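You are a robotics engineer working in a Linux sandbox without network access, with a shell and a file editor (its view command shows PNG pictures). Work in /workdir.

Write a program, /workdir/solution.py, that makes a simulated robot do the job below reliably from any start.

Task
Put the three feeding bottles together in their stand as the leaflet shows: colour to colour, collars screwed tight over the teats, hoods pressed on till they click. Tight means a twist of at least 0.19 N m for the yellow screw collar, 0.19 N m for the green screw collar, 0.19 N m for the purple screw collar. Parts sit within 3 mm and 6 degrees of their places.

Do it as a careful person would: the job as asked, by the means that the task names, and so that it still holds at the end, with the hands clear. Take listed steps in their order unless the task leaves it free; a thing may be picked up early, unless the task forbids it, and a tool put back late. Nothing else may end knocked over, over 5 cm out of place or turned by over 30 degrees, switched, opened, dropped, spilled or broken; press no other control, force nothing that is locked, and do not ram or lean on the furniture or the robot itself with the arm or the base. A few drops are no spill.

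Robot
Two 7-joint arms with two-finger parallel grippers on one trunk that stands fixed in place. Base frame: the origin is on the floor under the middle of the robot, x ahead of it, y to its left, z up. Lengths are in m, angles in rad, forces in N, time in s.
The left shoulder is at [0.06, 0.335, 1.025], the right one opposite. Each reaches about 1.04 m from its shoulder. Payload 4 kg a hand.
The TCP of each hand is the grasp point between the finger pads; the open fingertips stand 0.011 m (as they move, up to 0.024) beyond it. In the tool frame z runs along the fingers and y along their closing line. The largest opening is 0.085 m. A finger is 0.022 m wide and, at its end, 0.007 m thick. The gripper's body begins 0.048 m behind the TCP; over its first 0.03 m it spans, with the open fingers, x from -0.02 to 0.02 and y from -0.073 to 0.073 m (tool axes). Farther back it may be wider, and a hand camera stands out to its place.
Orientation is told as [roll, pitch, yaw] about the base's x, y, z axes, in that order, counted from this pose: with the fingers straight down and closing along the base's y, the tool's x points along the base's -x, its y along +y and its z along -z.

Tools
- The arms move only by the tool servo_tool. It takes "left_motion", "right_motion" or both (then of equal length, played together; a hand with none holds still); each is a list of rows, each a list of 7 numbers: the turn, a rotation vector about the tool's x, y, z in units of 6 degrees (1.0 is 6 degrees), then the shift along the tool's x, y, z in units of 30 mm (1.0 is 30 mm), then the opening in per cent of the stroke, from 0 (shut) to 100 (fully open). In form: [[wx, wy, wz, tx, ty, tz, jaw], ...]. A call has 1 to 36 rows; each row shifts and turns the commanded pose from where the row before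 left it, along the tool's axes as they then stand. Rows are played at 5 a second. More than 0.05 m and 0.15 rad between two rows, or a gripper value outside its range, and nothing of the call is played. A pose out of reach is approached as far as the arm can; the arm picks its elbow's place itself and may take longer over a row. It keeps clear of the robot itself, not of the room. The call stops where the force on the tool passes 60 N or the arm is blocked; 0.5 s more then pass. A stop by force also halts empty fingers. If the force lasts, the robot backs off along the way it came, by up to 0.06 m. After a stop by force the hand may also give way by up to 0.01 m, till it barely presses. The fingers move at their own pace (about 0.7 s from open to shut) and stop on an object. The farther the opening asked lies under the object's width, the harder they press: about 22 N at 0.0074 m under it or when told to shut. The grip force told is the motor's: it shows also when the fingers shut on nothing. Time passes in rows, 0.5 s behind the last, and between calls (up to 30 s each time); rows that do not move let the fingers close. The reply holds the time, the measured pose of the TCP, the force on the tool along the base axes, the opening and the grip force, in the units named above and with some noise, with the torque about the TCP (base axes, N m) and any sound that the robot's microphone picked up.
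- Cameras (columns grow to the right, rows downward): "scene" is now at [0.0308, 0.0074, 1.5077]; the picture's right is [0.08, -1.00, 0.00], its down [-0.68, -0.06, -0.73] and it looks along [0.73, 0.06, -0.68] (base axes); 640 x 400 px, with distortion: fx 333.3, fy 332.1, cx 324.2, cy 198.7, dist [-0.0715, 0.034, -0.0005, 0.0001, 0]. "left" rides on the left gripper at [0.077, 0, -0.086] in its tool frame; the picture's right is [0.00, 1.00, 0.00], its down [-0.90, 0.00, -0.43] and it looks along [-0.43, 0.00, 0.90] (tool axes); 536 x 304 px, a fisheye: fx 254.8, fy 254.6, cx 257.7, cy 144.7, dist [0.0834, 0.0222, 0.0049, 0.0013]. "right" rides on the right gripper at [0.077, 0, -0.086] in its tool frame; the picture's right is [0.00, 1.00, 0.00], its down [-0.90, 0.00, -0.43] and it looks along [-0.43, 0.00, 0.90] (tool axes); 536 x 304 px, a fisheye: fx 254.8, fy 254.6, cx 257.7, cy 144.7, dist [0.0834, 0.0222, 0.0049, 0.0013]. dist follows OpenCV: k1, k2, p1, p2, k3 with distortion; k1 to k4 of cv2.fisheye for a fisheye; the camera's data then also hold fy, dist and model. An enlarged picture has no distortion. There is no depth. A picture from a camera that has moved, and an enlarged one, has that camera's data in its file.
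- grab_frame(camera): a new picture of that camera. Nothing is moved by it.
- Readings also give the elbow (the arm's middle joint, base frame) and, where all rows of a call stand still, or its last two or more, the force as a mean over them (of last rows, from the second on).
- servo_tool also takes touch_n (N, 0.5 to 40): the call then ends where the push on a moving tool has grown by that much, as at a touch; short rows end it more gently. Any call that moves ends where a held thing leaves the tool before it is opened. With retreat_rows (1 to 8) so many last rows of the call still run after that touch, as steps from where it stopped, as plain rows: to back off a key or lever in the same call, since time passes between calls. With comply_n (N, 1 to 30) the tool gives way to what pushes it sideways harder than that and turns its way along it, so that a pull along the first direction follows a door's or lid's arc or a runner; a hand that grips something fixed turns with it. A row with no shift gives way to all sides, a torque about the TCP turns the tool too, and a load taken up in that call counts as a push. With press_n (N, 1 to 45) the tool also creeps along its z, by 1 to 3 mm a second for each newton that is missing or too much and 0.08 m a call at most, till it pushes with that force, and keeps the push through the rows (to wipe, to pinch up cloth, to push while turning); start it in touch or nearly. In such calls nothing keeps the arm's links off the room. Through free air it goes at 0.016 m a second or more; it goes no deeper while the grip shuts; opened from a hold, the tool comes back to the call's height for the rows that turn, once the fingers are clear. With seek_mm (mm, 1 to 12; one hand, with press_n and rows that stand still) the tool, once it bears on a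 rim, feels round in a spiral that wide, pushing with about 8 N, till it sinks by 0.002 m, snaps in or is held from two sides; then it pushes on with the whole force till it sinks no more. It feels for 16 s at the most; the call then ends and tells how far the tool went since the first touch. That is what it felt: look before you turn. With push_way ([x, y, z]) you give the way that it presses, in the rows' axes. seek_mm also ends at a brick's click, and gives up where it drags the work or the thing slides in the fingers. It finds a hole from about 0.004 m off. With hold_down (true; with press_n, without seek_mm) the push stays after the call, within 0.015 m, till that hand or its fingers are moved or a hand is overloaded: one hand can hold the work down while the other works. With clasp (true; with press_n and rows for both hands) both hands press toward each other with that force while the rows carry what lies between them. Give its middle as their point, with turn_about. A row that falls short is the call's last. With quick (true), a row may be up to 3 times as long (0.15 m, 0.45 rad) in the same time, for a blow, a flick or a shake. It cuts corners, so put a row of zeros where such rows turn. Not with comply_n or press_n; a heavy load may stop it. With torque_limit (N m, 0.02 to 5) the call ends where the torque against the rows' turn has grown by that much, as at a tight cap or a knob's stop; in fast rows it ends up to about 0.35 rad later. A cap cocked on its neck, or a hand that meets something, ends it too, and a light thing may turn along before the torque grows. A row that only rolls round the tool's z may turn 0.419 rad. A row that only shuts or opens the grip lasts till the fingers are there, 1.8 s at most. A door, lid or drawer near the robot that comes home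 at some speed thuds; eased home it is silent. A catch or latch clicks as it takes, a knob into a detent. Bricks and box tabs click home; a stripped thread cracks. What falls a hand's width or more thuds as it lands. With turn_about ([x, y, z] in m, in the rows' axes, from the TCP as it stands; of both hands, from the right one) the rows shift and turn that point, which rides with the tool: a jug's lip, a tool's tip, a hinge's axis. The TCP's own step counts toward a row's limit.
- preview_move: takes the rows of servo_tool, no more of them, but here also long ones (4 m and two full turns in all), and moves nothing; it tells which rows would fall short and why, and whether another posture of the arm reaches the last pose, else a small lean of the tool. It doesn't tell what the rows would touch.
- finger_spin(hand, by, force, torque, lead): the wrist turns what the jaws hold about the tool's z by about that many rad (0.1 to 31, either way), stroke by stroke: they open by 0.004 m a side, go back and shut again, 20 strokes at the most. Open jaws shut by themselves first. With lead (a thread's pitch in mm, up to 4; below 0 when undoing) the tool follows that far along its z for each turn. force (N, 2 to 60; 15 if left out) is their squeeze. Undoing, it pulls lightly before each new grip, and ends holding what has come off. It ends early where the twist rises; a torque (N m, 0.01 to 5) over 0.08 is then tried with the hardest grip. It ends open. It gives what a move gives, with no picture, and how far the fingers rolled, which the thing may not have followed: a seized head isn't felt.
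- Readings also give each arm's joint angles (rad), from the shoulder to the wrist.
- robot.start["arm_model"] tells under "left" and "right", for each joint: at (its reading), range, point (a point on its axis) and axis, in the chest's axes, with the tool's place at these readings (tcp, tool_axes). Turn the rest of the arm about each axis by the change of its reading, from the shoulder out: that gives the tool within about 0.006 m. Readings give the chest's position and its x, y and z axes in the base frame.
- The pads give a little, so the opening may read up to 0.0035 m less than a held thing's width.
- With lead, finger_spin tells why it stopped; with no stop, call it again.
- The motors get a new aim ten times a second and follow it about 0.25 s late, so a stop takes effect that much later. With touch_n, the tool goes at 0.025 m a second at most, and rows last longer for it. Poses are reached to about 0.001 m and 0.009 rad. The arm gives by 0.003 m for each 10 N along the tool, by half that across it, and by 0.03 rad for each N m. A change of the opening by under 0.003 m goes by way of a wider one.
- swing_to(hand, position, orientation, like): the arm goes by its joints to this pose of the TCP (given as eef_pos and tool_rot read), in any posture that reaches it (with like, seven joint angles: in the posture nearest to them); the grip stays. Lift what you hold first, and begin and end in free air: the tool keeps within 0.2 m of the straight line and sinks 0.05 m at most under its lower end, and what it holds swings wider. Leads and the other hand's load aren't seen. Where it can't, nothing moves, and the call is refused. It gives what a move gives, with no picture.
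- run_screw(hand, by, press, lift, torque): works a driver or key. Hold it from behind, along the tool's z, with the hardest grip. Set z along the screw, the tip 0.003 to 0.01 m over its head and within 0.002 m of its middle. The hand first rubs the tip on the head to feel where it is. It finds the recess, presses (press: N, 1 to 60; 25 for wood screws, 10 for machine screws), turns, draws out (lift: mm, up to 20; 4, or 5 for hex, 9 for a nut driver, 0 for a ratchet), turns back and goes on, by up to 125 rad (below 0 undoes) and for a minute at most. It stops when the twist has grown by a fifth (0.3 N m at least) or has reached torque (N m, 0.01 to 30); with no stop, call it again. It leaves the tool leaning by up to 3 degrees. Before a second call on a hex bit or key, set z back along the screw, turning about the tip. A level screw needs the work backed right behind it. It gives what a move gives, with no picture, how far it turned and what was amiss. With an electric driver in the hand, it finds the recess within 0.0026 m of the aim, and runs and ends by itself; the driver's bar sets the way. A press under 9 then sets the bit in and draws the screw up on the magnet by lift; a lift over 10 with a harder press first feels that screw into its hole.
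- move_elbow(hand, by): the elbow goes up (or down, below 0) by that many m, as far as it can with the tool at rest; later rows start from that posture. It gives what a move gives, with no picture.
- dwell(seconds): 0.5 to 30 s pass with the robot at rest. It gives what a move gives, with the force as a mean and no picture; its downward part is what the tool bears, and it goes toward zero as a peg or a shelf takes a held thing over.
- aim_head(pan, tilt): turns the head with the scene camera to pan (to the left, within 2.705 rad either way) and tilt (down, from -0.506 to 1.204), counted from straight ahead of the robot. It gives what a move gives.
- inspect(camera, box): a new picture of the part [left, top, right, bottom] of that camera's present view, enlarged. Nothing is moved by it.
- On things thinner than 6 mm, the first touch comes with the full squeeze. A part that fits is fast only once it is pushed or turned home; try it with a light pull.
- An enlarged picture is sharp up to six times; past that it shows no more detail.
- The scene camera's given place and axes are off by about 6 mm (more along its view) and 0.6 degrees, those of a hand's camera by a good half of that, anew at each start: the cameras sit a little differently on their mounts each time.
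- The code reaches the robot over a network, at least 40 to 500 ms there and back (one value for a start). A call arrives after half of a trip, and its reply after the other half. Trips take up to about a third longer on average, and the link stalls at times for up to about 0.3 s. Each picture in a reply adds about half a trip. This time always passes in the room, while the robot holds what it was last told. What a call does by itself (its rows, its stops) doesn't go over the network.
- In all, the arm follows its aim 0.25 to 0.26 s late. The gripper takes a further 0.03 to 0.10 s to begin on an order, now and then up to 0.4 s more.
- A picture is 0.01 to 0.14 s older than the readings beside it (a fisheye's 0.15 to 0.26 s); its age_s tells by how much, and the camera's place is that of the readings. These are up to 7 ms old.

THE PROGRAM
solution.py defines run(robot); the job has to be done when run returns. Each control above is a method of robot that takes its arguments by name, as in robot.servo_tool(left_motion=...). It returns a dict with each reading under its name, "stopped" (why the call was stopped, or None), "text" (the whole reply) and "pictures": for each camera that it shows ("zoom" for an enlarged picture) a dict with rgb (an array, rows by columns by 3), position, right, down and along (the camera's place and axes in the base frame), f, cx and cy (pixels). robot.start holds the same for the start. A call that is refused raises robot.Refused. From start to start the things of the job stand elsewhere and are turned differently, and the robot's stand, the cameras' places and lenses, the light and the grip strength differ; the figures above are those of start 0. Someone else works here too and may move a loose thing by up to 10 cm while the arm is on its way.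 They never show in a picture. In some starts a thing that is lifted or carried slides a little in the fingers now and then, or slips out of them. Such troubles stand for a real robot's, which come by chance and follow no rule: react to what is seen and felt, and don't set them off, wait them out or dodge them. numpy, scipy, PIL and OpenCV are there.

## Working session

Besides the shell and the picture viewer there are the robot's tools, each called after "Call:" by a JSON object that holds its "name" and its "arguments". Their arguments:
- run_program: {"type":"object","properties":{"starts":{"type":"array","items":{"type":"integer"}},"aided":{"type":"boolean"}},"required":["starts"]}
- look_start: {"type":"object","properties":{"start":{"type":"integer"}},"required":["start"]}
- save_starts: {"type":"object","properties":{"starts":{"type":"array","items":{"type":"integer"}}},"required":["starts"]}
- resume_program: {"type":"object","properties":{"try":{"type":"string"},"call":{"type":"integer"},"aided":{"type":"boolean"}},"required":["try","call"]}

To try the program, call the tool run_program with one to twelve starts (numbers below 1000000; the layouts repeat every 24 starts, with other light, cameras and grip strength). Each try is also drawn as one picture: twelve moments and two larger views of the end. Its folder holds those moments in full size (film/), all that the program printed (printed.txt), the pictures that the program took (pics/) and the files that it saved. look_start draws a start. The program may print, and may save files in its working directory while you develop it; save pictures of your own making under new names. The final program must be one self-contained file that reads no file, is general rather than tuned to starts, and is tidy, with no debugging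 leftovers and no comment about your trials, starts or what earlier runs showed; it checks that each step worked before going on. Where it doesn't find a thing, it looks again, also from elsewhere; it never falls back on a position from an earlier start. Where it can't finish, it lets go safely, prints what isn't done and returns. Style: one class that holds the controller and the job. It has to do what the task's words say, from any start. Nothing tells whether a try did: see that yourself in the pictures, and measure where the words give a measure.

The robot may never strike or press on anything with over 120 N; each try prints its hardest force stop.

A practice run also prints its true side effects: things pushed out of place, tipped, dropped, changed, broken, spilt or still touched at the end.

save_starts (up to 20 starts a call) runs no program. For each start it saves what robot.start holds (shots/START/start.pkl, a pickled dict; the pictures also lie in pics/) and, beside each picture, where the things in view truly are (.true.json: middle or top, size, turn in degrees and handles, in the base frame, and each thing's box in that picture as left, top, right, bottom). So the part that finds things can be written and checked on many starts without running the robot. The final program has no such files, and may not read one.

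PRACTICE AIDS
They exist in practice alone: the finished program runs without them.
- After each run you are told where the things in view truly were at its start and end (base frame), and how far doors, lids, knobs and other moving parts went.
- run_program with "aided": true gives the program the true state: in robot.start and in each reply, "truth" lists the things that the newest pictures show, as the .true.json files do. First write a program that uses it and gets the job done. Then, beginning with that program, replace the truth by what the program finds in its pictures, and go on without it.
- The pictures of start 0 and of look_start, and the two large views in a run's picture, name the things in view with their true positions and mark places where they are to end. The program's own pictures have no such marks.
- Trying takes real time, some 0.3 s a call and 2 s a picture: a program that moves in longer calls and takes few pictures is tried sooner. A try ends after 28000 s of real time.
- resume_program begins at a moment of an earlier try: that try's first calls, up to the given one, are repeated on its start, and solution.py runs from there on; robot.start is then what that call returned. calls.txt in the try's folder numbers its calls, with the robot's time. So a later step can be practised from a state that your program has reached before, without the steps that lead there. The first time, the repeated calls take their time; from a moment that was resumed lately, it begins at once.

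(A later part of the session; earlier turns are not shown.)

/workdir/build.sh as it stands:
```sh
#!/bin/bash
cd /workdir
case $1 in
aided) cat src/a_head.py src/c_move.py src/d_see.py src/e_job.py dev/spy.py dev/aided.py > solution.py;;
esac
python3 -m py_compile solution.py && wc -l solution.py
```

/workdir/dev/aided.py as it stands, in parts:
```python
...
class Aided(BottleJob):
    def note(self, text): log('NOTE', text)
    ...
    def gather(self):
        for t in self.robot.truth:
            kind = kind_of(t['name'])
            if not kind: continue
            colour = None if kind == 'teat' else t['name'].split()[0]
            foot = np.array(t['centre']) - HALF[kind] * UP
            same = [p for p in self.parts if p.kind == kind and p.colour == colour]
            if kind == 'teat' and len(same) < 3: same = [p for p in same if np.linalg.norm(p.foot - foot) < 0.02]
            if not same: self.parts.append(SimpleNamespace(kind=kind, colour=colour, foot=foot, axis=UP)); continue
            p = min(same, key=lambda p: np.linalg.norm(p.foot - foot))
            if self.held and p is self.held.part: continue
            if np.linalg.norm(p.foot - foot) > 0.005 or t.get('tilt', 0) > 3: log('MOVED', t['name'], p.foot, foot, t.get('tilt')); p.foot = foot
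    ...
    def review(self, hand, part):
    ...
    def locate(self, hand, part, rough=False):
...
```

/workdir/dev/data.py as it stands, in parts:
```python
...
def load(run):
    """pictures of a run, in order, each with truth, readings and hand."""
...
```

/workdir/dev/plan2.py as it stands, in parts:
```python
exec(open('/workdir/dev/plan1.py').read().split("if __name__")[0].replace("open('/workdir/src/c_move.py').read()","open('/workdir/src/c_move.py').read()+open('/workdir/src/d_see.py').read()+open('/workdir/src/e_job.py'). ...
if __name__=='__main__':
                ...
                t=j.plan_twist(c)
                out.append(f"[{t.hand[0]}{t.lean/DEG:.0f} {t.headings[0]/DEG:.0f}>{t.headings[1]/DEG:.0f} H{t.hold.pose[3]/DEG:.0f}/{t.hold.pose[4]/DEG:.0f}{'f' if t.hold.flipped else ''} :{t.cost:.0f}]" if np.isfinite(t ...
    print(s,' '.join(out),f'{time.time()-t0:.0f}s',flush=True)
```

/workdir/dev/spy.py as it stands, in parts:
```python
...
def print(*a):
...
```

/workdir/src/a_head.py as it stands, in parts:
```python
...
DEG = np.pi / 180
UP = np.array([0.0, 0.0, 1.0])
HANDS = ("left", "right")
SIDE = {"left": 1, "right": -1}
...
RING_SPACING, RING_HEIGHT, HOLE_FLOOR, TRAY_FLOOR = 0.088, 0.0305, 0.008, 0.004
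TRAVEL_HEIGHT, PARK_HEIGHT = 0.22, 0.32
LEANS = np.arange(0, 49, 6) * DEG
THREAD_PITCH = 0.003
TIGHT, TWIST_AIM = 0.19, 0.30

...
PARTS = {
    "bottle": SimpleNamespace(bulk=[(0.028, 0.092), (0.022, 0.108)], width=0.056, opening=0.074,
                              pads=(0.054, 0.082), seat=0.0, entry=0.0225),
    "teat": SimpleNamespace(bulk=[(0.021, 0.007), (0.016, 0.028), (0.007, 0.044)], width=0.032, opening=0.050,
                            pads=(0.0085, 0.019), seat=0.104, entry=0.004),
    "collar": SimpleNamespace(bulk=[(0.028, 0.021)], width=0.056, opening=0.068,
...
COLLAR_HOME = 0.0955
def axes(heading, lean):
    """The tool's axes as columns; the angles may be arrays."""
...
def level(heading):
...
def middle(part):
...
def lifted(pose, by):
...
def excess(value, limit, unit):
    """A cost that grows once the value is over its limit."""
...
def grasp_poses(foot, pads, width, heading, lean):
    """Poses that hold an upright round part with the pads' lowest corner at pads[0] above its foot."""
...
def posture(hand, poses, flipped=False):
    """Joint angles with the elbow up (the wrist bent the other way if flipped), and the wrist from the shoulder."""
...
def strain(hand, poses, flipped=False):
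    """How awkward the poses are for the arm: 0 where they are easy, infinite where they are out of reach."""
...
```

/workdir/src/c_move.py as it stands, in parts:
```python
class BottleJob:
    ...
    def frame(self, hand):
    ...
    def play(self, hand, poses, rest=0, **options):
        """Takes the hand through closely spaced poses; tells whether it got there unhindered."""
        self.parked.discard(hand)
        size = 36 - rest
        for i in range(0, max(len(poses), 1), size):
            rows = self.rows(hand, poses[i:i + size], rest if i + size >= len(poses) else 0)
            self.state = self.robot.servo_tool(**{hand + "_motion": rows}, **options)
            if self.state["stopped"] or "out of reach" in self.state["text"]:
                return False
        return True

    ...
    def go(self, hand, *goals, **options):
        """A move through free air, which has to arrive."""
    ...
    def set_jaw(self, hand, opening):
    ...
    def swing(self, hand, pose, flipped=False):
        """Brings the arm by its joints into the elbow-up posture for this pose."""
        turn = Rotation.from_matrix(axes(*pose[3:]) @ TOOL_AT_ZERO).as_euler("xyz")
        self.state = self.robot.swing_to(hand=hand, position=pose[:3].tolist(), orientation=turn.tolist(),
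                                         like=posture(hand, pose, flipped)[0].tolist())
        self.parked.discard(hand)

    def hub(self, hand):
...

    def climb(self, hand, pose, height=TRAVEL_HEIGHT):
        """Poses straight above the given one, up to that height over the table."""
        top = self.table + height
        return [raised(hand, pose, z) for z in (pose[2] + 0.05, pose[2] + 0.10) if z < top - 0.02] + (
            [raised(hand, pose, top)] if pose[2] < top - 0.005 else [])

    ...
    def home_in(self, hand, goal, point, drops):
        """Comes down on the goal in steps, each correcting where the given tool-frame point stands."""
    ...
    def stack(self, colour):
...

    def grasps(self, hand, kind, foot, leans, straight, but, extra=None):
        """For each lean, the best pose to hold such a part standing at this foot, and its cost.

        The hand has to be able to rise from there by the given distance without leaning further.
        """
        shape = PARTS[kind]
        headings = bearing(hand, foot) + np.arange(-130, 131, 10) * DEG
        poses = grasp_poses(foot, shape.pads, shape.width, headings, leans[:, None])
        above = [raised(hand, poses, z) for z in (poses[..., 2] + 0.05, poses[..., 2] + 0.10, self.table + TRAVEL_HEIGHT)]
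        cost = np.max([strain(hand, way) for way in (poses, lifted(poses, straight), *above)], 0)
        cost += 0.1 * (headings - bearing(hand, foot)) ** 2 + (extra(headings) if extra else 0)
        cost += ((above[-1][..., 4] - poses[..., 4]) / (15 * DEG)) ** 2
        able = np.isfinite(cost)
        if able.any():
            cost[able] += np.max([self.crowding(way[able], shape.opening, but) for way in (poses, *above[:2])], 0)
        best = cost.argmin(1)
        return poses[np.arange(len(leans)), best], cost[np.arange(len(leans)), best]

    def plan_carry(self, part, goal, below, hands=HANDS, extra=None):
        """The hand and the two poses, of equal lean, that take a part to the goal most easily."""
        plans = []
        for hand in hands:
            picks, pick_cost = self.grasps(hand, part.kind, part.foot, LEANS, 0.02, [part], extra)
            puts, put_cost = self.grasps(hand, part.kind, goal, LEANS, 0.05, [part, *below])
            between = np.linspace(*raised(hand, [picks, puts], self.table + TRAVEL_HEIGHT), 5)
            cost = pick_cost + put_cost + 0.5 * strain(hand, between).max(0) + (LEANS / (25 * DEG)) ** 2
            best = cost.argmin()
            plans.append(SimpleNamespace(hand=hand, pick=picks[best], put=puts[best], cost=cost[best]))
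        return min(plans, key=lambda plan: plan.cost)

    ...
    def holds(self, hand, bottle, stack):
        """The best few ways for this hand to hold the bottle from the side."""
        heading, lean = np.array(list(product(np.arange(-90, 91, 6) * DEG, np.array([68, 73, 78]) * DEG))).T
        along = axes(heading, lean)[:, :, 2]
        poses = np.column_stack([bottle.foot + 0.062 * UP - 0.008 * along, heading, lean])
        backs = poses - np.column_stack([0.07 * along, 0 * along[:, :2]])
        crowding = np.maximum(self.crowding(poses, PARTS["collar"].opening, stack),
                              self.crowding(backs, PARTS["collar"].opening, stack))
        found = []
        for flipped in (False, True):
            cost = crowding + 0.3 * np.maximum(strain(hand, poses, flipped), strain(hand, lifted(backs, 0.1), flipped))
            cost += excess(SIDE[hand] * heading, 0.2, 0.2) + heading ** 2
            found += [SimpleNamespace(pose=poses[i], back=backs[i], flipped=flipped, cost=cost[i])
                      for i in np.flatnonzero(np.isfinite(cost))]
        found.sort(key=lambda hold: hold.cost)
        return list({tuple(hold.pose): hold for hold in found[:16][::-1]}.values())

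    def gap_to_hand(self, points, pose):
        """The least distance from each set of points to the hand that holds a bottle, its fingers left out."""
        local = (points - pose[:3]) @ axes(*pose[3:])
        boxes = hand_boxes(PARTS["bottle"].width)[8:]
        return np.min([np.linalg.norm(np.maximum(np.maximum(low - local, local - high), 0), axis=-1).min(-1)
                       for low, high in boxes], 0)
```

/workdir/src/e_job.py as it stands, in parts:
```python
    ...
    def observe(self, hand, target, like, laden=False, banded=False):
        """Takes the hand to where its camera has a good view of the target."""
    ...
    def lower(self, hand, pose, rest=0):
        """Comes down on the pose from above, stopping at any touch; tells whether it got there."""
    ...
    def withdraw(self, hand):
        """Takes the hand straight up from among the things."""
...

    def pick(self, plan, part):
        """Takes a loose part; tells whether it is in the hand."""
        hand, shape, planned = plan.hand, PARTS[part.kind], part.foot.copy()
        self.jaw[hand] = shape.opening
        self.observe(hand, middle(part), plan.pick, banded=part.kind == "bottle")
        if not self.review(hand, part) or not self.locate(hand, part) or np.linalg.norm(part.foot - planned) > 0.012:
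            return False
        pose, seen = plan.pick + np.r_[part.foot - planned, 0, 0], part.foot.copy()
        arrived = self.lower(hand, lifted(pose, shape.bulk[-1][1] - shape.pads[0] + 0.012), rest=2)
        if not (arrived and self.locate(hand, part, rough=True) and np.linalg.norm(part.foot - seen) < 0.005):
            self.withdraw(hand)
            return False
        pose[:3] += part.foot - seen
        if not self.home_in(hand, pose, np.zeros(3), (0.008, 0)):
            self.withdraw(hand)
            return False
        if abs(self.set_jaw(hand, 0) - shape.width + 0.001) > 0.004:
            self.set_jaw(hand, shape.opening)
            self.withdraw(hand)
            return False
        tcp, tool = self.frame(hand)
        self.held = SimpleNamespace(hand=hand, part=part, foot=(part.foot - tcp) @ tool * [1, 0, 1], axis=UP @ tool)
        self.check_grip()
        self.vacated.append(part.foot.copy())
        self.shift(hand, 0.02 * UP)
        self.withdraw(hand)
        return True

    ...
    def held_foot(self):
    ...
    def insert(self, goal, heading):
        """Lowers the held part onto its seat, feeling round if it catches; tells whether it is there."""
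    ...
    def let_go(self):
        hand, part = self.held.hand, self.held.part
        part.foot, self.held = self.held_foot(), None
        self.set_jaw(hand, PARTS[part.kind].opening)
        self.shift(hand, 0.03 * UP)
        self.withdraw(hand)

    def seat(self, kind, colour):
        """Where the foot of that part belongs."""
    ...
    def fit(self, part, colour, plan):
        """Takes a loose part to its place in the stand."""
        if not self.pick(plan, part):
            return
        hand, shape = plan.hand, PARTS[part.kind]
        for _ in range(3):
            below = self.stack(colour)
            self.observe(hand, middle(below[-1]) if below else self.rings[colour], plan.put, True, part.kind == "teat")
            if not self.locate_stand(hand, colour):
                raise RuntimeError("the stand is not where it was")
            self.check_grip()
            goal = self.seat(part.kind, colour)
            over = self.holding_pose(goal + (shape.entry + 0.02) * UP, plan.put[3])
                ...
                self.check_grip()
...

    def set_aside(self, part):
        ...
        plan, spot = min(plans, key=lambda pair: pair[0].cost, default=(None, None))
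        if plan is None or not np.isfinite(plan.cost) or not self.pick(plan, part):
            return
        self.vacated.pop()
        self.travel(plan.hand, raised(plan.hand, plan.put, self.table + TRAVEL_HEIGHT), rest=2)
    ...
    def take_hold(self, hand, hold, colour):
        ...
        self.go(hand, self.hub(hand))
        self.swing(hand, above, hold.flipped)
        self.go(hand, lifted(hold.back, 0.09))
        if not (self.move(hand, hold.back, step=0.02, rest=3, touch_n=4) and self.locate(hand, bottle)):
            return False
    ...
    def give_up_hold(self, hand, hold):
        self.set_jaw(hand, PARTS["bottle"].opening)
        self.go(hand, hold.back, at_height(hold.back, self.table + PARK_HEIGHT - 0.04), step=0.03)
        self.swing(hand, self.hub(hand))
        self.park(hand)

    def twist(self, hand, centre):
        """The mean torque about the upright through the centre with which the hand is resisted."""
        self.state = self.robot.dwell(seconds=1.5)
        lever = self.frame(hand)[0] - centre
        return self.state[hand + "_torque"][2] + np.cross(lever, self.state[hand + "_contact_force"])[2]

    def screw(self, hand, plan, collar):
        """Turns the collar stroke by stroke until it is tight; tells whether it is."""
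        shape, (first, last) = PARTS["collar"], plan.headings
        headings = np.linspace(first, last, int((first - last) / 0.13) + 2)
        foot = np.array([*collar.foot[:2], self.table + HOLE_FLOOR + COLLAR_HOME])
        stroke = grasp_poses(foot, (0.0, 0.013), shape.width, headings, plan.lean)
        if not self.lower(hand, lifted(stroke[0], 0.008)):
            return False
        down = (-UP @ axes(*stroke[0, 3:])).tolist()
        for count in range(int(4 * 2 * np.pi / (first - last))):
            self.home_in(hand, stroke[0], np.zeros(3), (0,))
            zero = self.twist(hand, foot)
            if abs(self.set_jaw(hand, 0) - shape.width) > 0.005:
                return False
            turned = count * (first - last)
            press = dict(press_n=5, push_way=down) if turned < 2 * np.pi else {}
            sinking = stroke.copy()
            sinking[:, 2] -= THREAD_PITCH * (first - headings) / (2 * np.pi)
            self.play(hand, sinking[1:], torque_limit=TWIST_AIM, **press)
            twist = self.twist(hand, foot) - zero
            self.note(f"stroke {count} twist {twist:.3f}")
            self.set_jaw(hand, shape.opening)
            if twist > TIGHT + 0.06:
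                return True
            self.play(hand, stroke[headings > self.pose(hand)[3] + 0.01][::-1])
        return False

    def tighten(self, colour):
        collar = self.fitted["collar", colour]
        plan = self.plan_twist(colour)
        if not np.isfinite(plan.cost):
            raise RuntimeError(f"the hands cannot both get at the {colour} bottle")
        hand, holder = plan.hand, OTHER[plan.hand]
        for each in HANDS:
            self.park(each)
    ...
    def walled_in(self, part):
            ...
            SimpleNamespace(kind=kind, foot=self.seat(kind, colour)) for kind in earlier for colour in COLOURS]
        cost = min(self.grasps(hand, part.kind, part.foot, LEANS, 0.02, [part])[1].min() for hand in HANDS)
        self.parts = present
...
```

View /workdir/view/b.png

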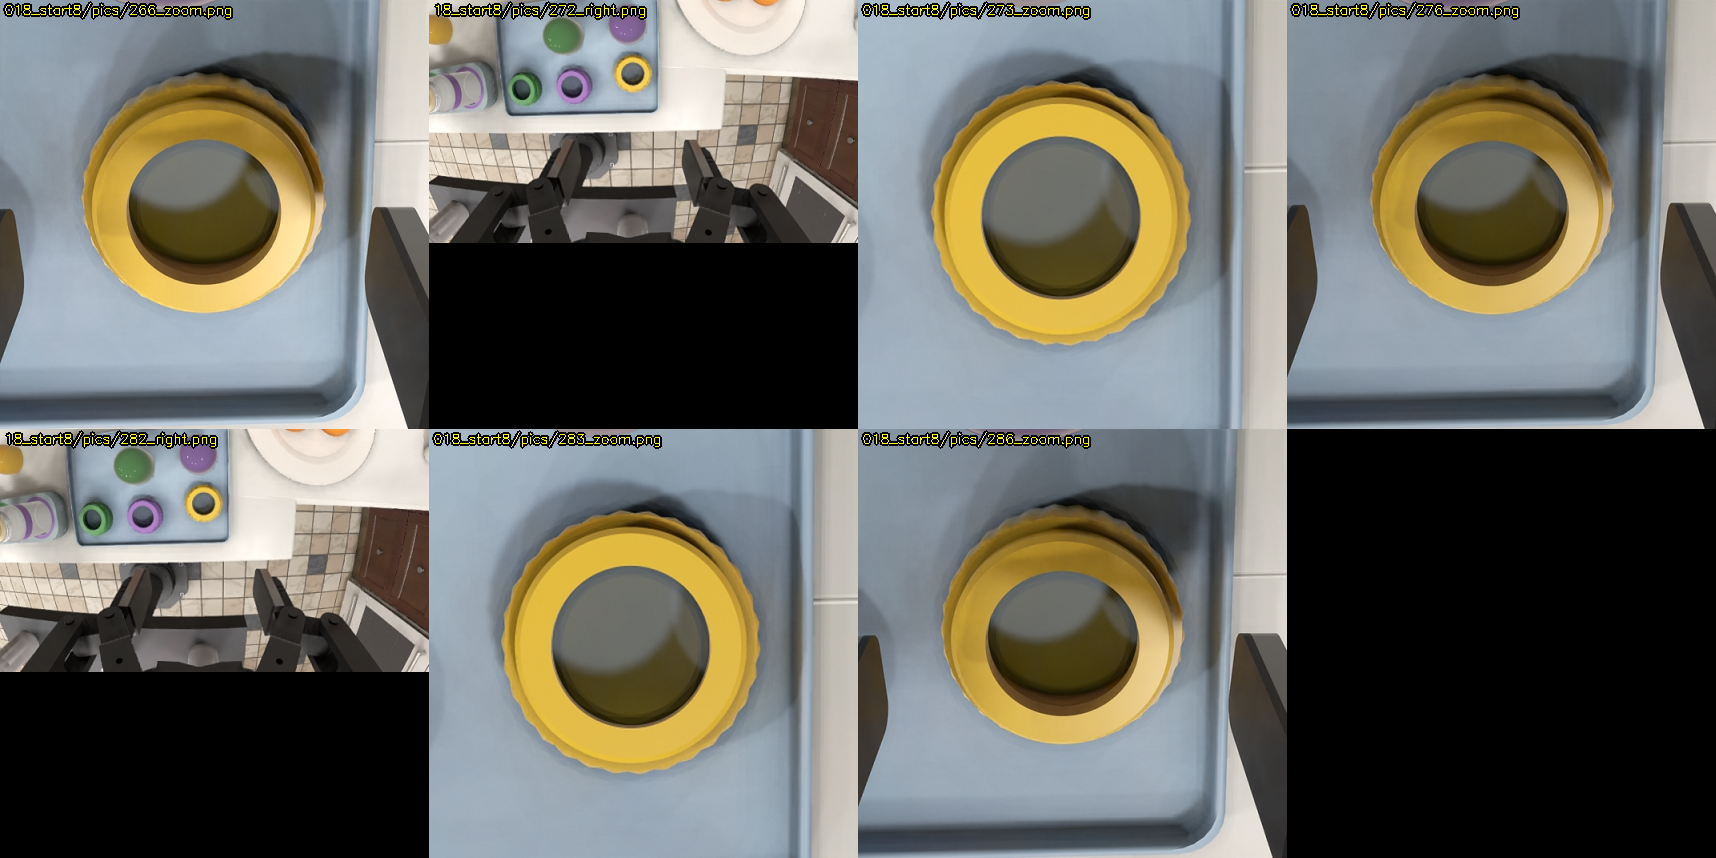

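```bash
cd /workdir && cat > dev/sub.py <<'E'
def sub(f,a,b):
    f='/workdir/'+f; s=open(f).read(); assert s.count(a)==1,(f,s.count(a),a); open(f,'w').write(s.replace(a,b))
def between(f,a,b,new):
    f='/workdir/'+f; s=open(f).read(); i=s.index(a); k=s.index(b,i) if b else len(s); open(f,'w').write(s[:i]+new+s[k:])
E
python3 - <<'E'
import sys; sys.path.insert(0,'dev')
from sub import *
import pickle
print([ (j['range']) for j in pickle.load(open('shots/0/start.pkl','rb'))['arm_model']['left']['joints']] if 0 else str(pickle.load(open('shots/0/start.pkl','rb'))['arm_model']['left'])[:900])
sub('src/c_move.py','''        self.state = self.robot.swing_to(hand=hand, position=pose[:3].tolist(), orientation=turn.tolist(),
                                         like=posture(hand, pose, flipped)[0].tolist())
        self.parked.discard(hand)
''','''        self.parked.discard(hand)
        try:
            self.state = self.robot.swing_to(hand=hand, position=pose[:3].tolist(), orientation=turn.tolist(),
                                             like=posture(hand, pose, flipped)[0].tolist())
        except self.robot.Refused:
            self.go(hand, pose)
''')
sub('src/c_move.py','''    def climb(self''','''    def level_hub(self, hand):
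        return np.array([0.62, SIDE[hand] * 0.25, self.table + PARK_HEIGHT - 0.03, -SIDE[hand] * 12 * DEG, 76 * DEG])

    def climb(self''')
between('src/c_move.py','''        found = []
        for flipped in''','''    def gap_to_hand''','''        cost = crowding + 0.3 * np.maximum(strain(hand, poses, True), strain(hand, lifted(backs, 0.1), True))
        cost += excess(SIDE[hand] * heading, 0.2, 0.2) + heading ** 2
        return [SimpleNamespace(pose=poses[i], back=backs[i], cost=cost[i])
                for i in np.argsort(cost)[:12] if np.isfinite(cost[i])]

''')
sub('src/c_move.py','''def grasps(self, hand, kind, foot, leans, straight, but, extra=None):''','''def grasps(self, hand, kind, foot, straight, but, rims=()):''')
sub('src/c_move.py','''headings, leans[:, None])
        above''','''headings, LEANS[:, None])
        above''')
sub('src/c_move.py','''** 2 + (extra(headings) if extra else 0)
''','''** 2
        for direction, distance, weight in rims:
            askew = headings - direction
            reach = (shape.opening / 2 + 0.007) * np.abs(np.sin(askew)) + 0.013 * np.abs(np.cos(askew))
            cost += weight * np.clip((reach - distance + 0.006) / 0.008, 0, 1.5)
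''')
sub('src/c_move.py','''poses[np.arange(len(leans)), best], cost[np.arange(len(leans)), best]''','''poses[np.arange(len(LEANS)), best], cost.min(1)''')
sub('src/c_move.py','hands=HANDS, extra=None','hands=HANDS')
sub('src/c_move.py','part.foot, LEANS, 0.02, [part], extra)','part.foot, 0.02, [part], part.rims)')
sub('src/c_move.py','goal, LEANS, 0.05,','goal, 0.05,')
sub('src/e_job.py','part.foot, LEANS, 0.02, [part])','part.foot, 0.02, [part])')
between('src/e_job.py','    def pick(self','        if abs(self.set_jaw(hand, 0) - shape.width + 0.001)','''    def pick(self, hand, part, like, goal, below):
        """Takes a loose part so that it can be put down at the goal; returns the plan once it is in the hand."""
        shape = PARTS[part.kind]
        self.jaw[hand] = shape.opening
        self.observe(hand, middle(part), like, banded=part.kind == "bottle")
        if not self.review(hand, part) or not self.locate(hand, part):
            return None
        plan, seen = self.plan_carry(part, goal, below, [hand]), part.foot.copy()
        if not np.isfinite(plan.cost):
            return None
        arrived = self.lower(hand, lifted(plan.pick, shape.bulk[-1][1] - shape.pads[0] + 0.012), rest=2)
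        if not (arrived and self.locate(hand, part, rough=True) and np.linalg.norm(part.foot - seen) < 0.005):
            self.withdraw(hand)
            return None
        pose = plan.pick + np.r_[part.foot - seen, 0, 0]
        if not self.home_in(hand, pose, np.zeros(3), (0.011, 0)) or self.state[hand + "_contact_force"][2] > 2.5:
            side = np.sign(self.state[hand + "_torque"][:2] @ level(pose[3])[:2])
            part.rims.append((pose[3] + side * np.pi / 2, shape.opening / 2 + 0.002, 12))
            self.withdraw(hand)
            return None
''')
sub('src/e_job.py','''            self.withdraw(hand)
            return False
        tcp, tool''','''            self.withdraw(hand)
            return None
        tcp, tool''')
sub('src/e_job.py','''        self.withdraw(hand)
        return True

    def holding_pose''','''        self.withdraw(hand)
        return plan

    def holding_pose''')
sub('src/e_job.py','''        if not self.pick(plan, part):
            return
        hand, shape = plan.hand, PARTS[part.kind]
''','''        hand, shape = plan.hand, PARTS[part.kind]
        plan = self.pick(hand, part, plan.pick, self.seat(part.kind, colour), self.stack(colour))
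        if not plan:
            return
''')
sub('src/e_job.py','''        if plan is None or not np.isfinite(plan.cost) or not self.pick(plan, part):
            return
''','''        plan = plan and np.isfinite(plan.cost) and self.pick(plan.hand, part, plan.pick, spot, [])
        if not plan:
            return
''')
sub('src/e_job.py','''        part.foot, self.held = self.held_foot(), None
''','''        part.foot, part.rims, self.held = self.held_foot(), [], None
''')
sub('src/e_job.py','''        self.swing(hand, above, hold.flipped)
        self.go(hand, lifted(hold.back, 0.09))
''','''        self.swing(hand, self.level_hub(hand), flipped=True)
        self.go(hand, above, lifted(hold.back, 0.09))
''')
sub('src/e_job.py','''PARK_HEIGHT - 0.04), step=0.03)
''','''PARK_HEIGHT - 0.04), step=0.03)
        self.go(hand, self.level_hub(hand))
''')
between('src/e_job.py','    def twist(self','    def tighten(self','''    def twist(self, hand, centre):
        """The torque about the upright through the centre with which the hand was last resisted."""
        lever = self.frame(hand)[0] - centre
        return self.state[hand + "_torque"][2] + np.cross(lever, self.state[hand + "_contact_force"])[2]

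    def screw(self, hand, plan, collar):
        """Turns the collar in strokes, and in small steps once it resists, until it is tight; tells whether it is."""
        shape, (first, last) = PARTS["collar"], plan.headings
        foot = np.array([*collar.foot[:2], self.table + HOLE_FLOOR + COLLAR_HOME])

        def gripping(heading):
            sunk = THREAD_PITCH * (first - heading) / (2 * np.pi)
            return grasp_poses(foot - np.multiply.outer(sunk, UP), (0.0, 0.013), shape.width, heading, plan.lean)

        headings = np.linspace(first, last, int((first - last) / 0.13) + 2)
        if not self.lower(hand, lifted(gripping(first), 0.008)):
            return False
        down = (-UP @ axes(first, plan.lean)).tolist()
        for count in range(int(3 * 2 * np.pi / (first - last))):
            self.home_in(hand, gripping(first), np.zeros(3), (0,))
            if abs(self.set_jaw(hand, 0) - shape.width) > 0.005:
                return False
            press = dict(press_n=5, push_way=down) if count * (first - last) < 1.5 * np.pi else {}
            self.play(hand, gripping(headings[1:]), torque_limit=0.15, **press)
            twists = []
            while self.state["stopped"] or twists or self.twist(hand, foot) > 0.12:
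                heading = self.pose(hand)[3] - 3 * DEG
                if heading < last - 8 * DEG:
                    break
                self.play(hand, [gripping(heading)], rest=2)
                twists = [self.twist(hand, foot)]
                while twists[0] > TWIST_AIM and len(twists) < 5:
                    self.play(hand, [], rest=2)
                    twists.append(self.twist(hand, foot))
                self.note(f"stroke {count} twist {np.round(twists, 2)}")
                if np.mean(twists) > TWIST_AIM:
                    return True
            self.set_jaw(hand, shape.opening)
            self.play(hand, gripping(headings[headings > self.pose(hand)[3] + 0.01][::-1]))
        return False

''')
sub('src/a_head.py','TIGHT, TWIST_AIM = 0.19, 0.30','TWIST_AIM = 0.27')
sub('dev/aided.py','foot=foot, axis=UP))','foot=foot, axis=UP, rims=[]))')
sub('dev/plan1.py','axis=UP))','axis=UP,rims=[]))')
sub('dev/plan2.py',"{'f' if t.hold.flipped else ''}","")
sub('src/e_job.py','''                    for _ in range(3):
                        if colour not in self.tight:''','''                    for _ in range(2):
                        if colour not in self.tight:''')
E
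./build.sh aided; export OMP_NUM_THREADS=1; python3 dev/plan2.py $(seq 0 11) > /tmp/p1 2>&1 & python3 dev/plan2.py $(seq 12 23) > /tmp/p2 2>&1; wait; cat /tmp/p1 /tmp/p2 | grep -oE "^[0-9]+ |\[[lrN][^]]*\]|Error.*" | tr '\n' ' ' | sed 's/\] \([0-9]\)/]\n\1/g'
```

```text
{'at': [0.02374, 0.25813, -0.53809, 1.34582, 0.13107, 1.57289, 2.59461], 'range': [[-3.05433, 3.05433], [-2.19911, 2.19911], [-3.05433, 3.05433], [0.03491, 2.53073], [-3.05433, 3.05433], [-2.04204, 2.04204], [-3.05433, 3.05433]], 'point': [[0.06, 0.33, -0.1284], [0.0601, 0.3354, 0.0], [0.114, 0.3405, 0.2034], [0.1643, 0.3338, 0.4077], [0.3391, 0.22, 0.4089], [0.4295, 0.1647, 0.4091], [0.4294, 0.1646, 0.2417]], 'axis': [[0.0, 0.0, -1.0], [0.0238, 0.9997, 0.0], [0.2551, -0.0061, 0.9669], [0.5159, 0.8466, -0.1308], [0.8541, -0.5201, 0.002], [0.5201, 0.8541, -0.0001], [0.0, 0.0, -1.0]], 'slides': [False, False, False, False, False, False, False], 'tcp': [0.4294, 0.1646, 0.0996], 'tool_axes': [[-1.0, 0.0001, 0.0], [0.0001, 1.0, 0.0], [0.0, 0.0, -1.0]]}
907 solution.py
0  [l0 34>-66 H-12/78 :5] [l0 47>-53 H0/78 :7] [r0 58>-42 H12/78 :5]
1  [r27 68>28 H-78/78 :14] [r10 -8>-48 H-54/78 :16] [r0 41>-59 H-6/78 :4]
2  [l0 33>-67 H-12/78 :5] [l0 49>-51 H0/78 :7] [l0 66>-34 H18/78 :4]
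3  [l0 33>-67 H-12/78 :5] [l0 49>-51 H0/78 :7] [l0 65>-35 H18/78 :4]
4  [l5 31>-69 H-18/78 :5] [l10 34>-46 H0/78 :10] [r10 61>-9 H18/78 :7]
5  [l0 33>-67 H-12/78 :5] [l0 49>-51 H0/78 :9] [l0 71>-29 H24/78 :4]
6  [l0 39>-61 H-6/78 :5] [l0 44>-56 H0/78 :8] [l0 71>-29 H24/78 :4]
7  [l0 34>-66 H-12/78 :5] [l5 47>-43 H0/73 :10] [r0 58>-42 H12/78 :5]
8  [l0 35>-65 H-12/78 :5] [l0 46>-54 H0/78 :8] [r0 51>-49 H6/78 :5]
9  [l0 34>-66 H-12/78 :5] [l0 45>-55 H0/78 :7] [l0 63>-37 H18/78 :4]
10  [l0 34>-66 H-12/78 :5] [l0 46>-54 H0/78 :7] [l5 44>-46 H6/78 :6]
11  [l10 11>-69 H-36/78 :13] [r5 19>-41 H-36/78 :13] [r0 40>-60 H-6/78 :4]
12  [l5 44>-56 H-6/78 :5] [l5 42>-48 H0/78 :8] [r10 63>-7 H18/78 :7]
13  [l0 35>-65 H-12/78 :5] [l5 42>-48 H0/78 :7] [l10 40>-40 H6/78 :7]
14  [l0 28>-62 H-18/73 :8] [l0 49>-51 H0/78 :7] [l0 65>-35 H18/78 :4]
15  [l0 34>-66 H-12/78 :5] [l0 46>-54 H0/78 :7] [l5 44>-46 H6/78 :6]
16  [l0 34>-66 H-12/78 :5] [l0 45>-55 H0/78 :7] [l0 93>-7 H42/78 :5]
17  [l0 33>-67 H-12/78 :5] [l0 49>-51 H0/78 :7] [l0 65>-35 H18/78 :4]
18  [l0 39>-61 H-6/78 :5] [l0 44>-56 H0/78 :10] [l0 65>-35 H18/78 :4]
19  [l5 31>-69 H-18/78 :5] [l10 34>-46 H0/78 :10] [r10 61>-9 H18/78 :7]
20  [l0 39>-61 H-6/78 :5] [l0 45>-55 H0/78 :7] [l0 71>-29 H24/78 :4]
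21  [l0 37>-63 H-12/78 :5] [l0 49>-51 H0/78 :9] [r0 54>-46 H6/78 :5]
22  [l0 34>-66 H-12/78 :5] [l0 45>-55 H0/78 :7] [l0 63>-37 H18/78 :4]
23  [l5 31>-69 H-18/78 :6] [l5 34>-56 H-6/78 :11] [l10 21>-39 H6/78 :8] 
```

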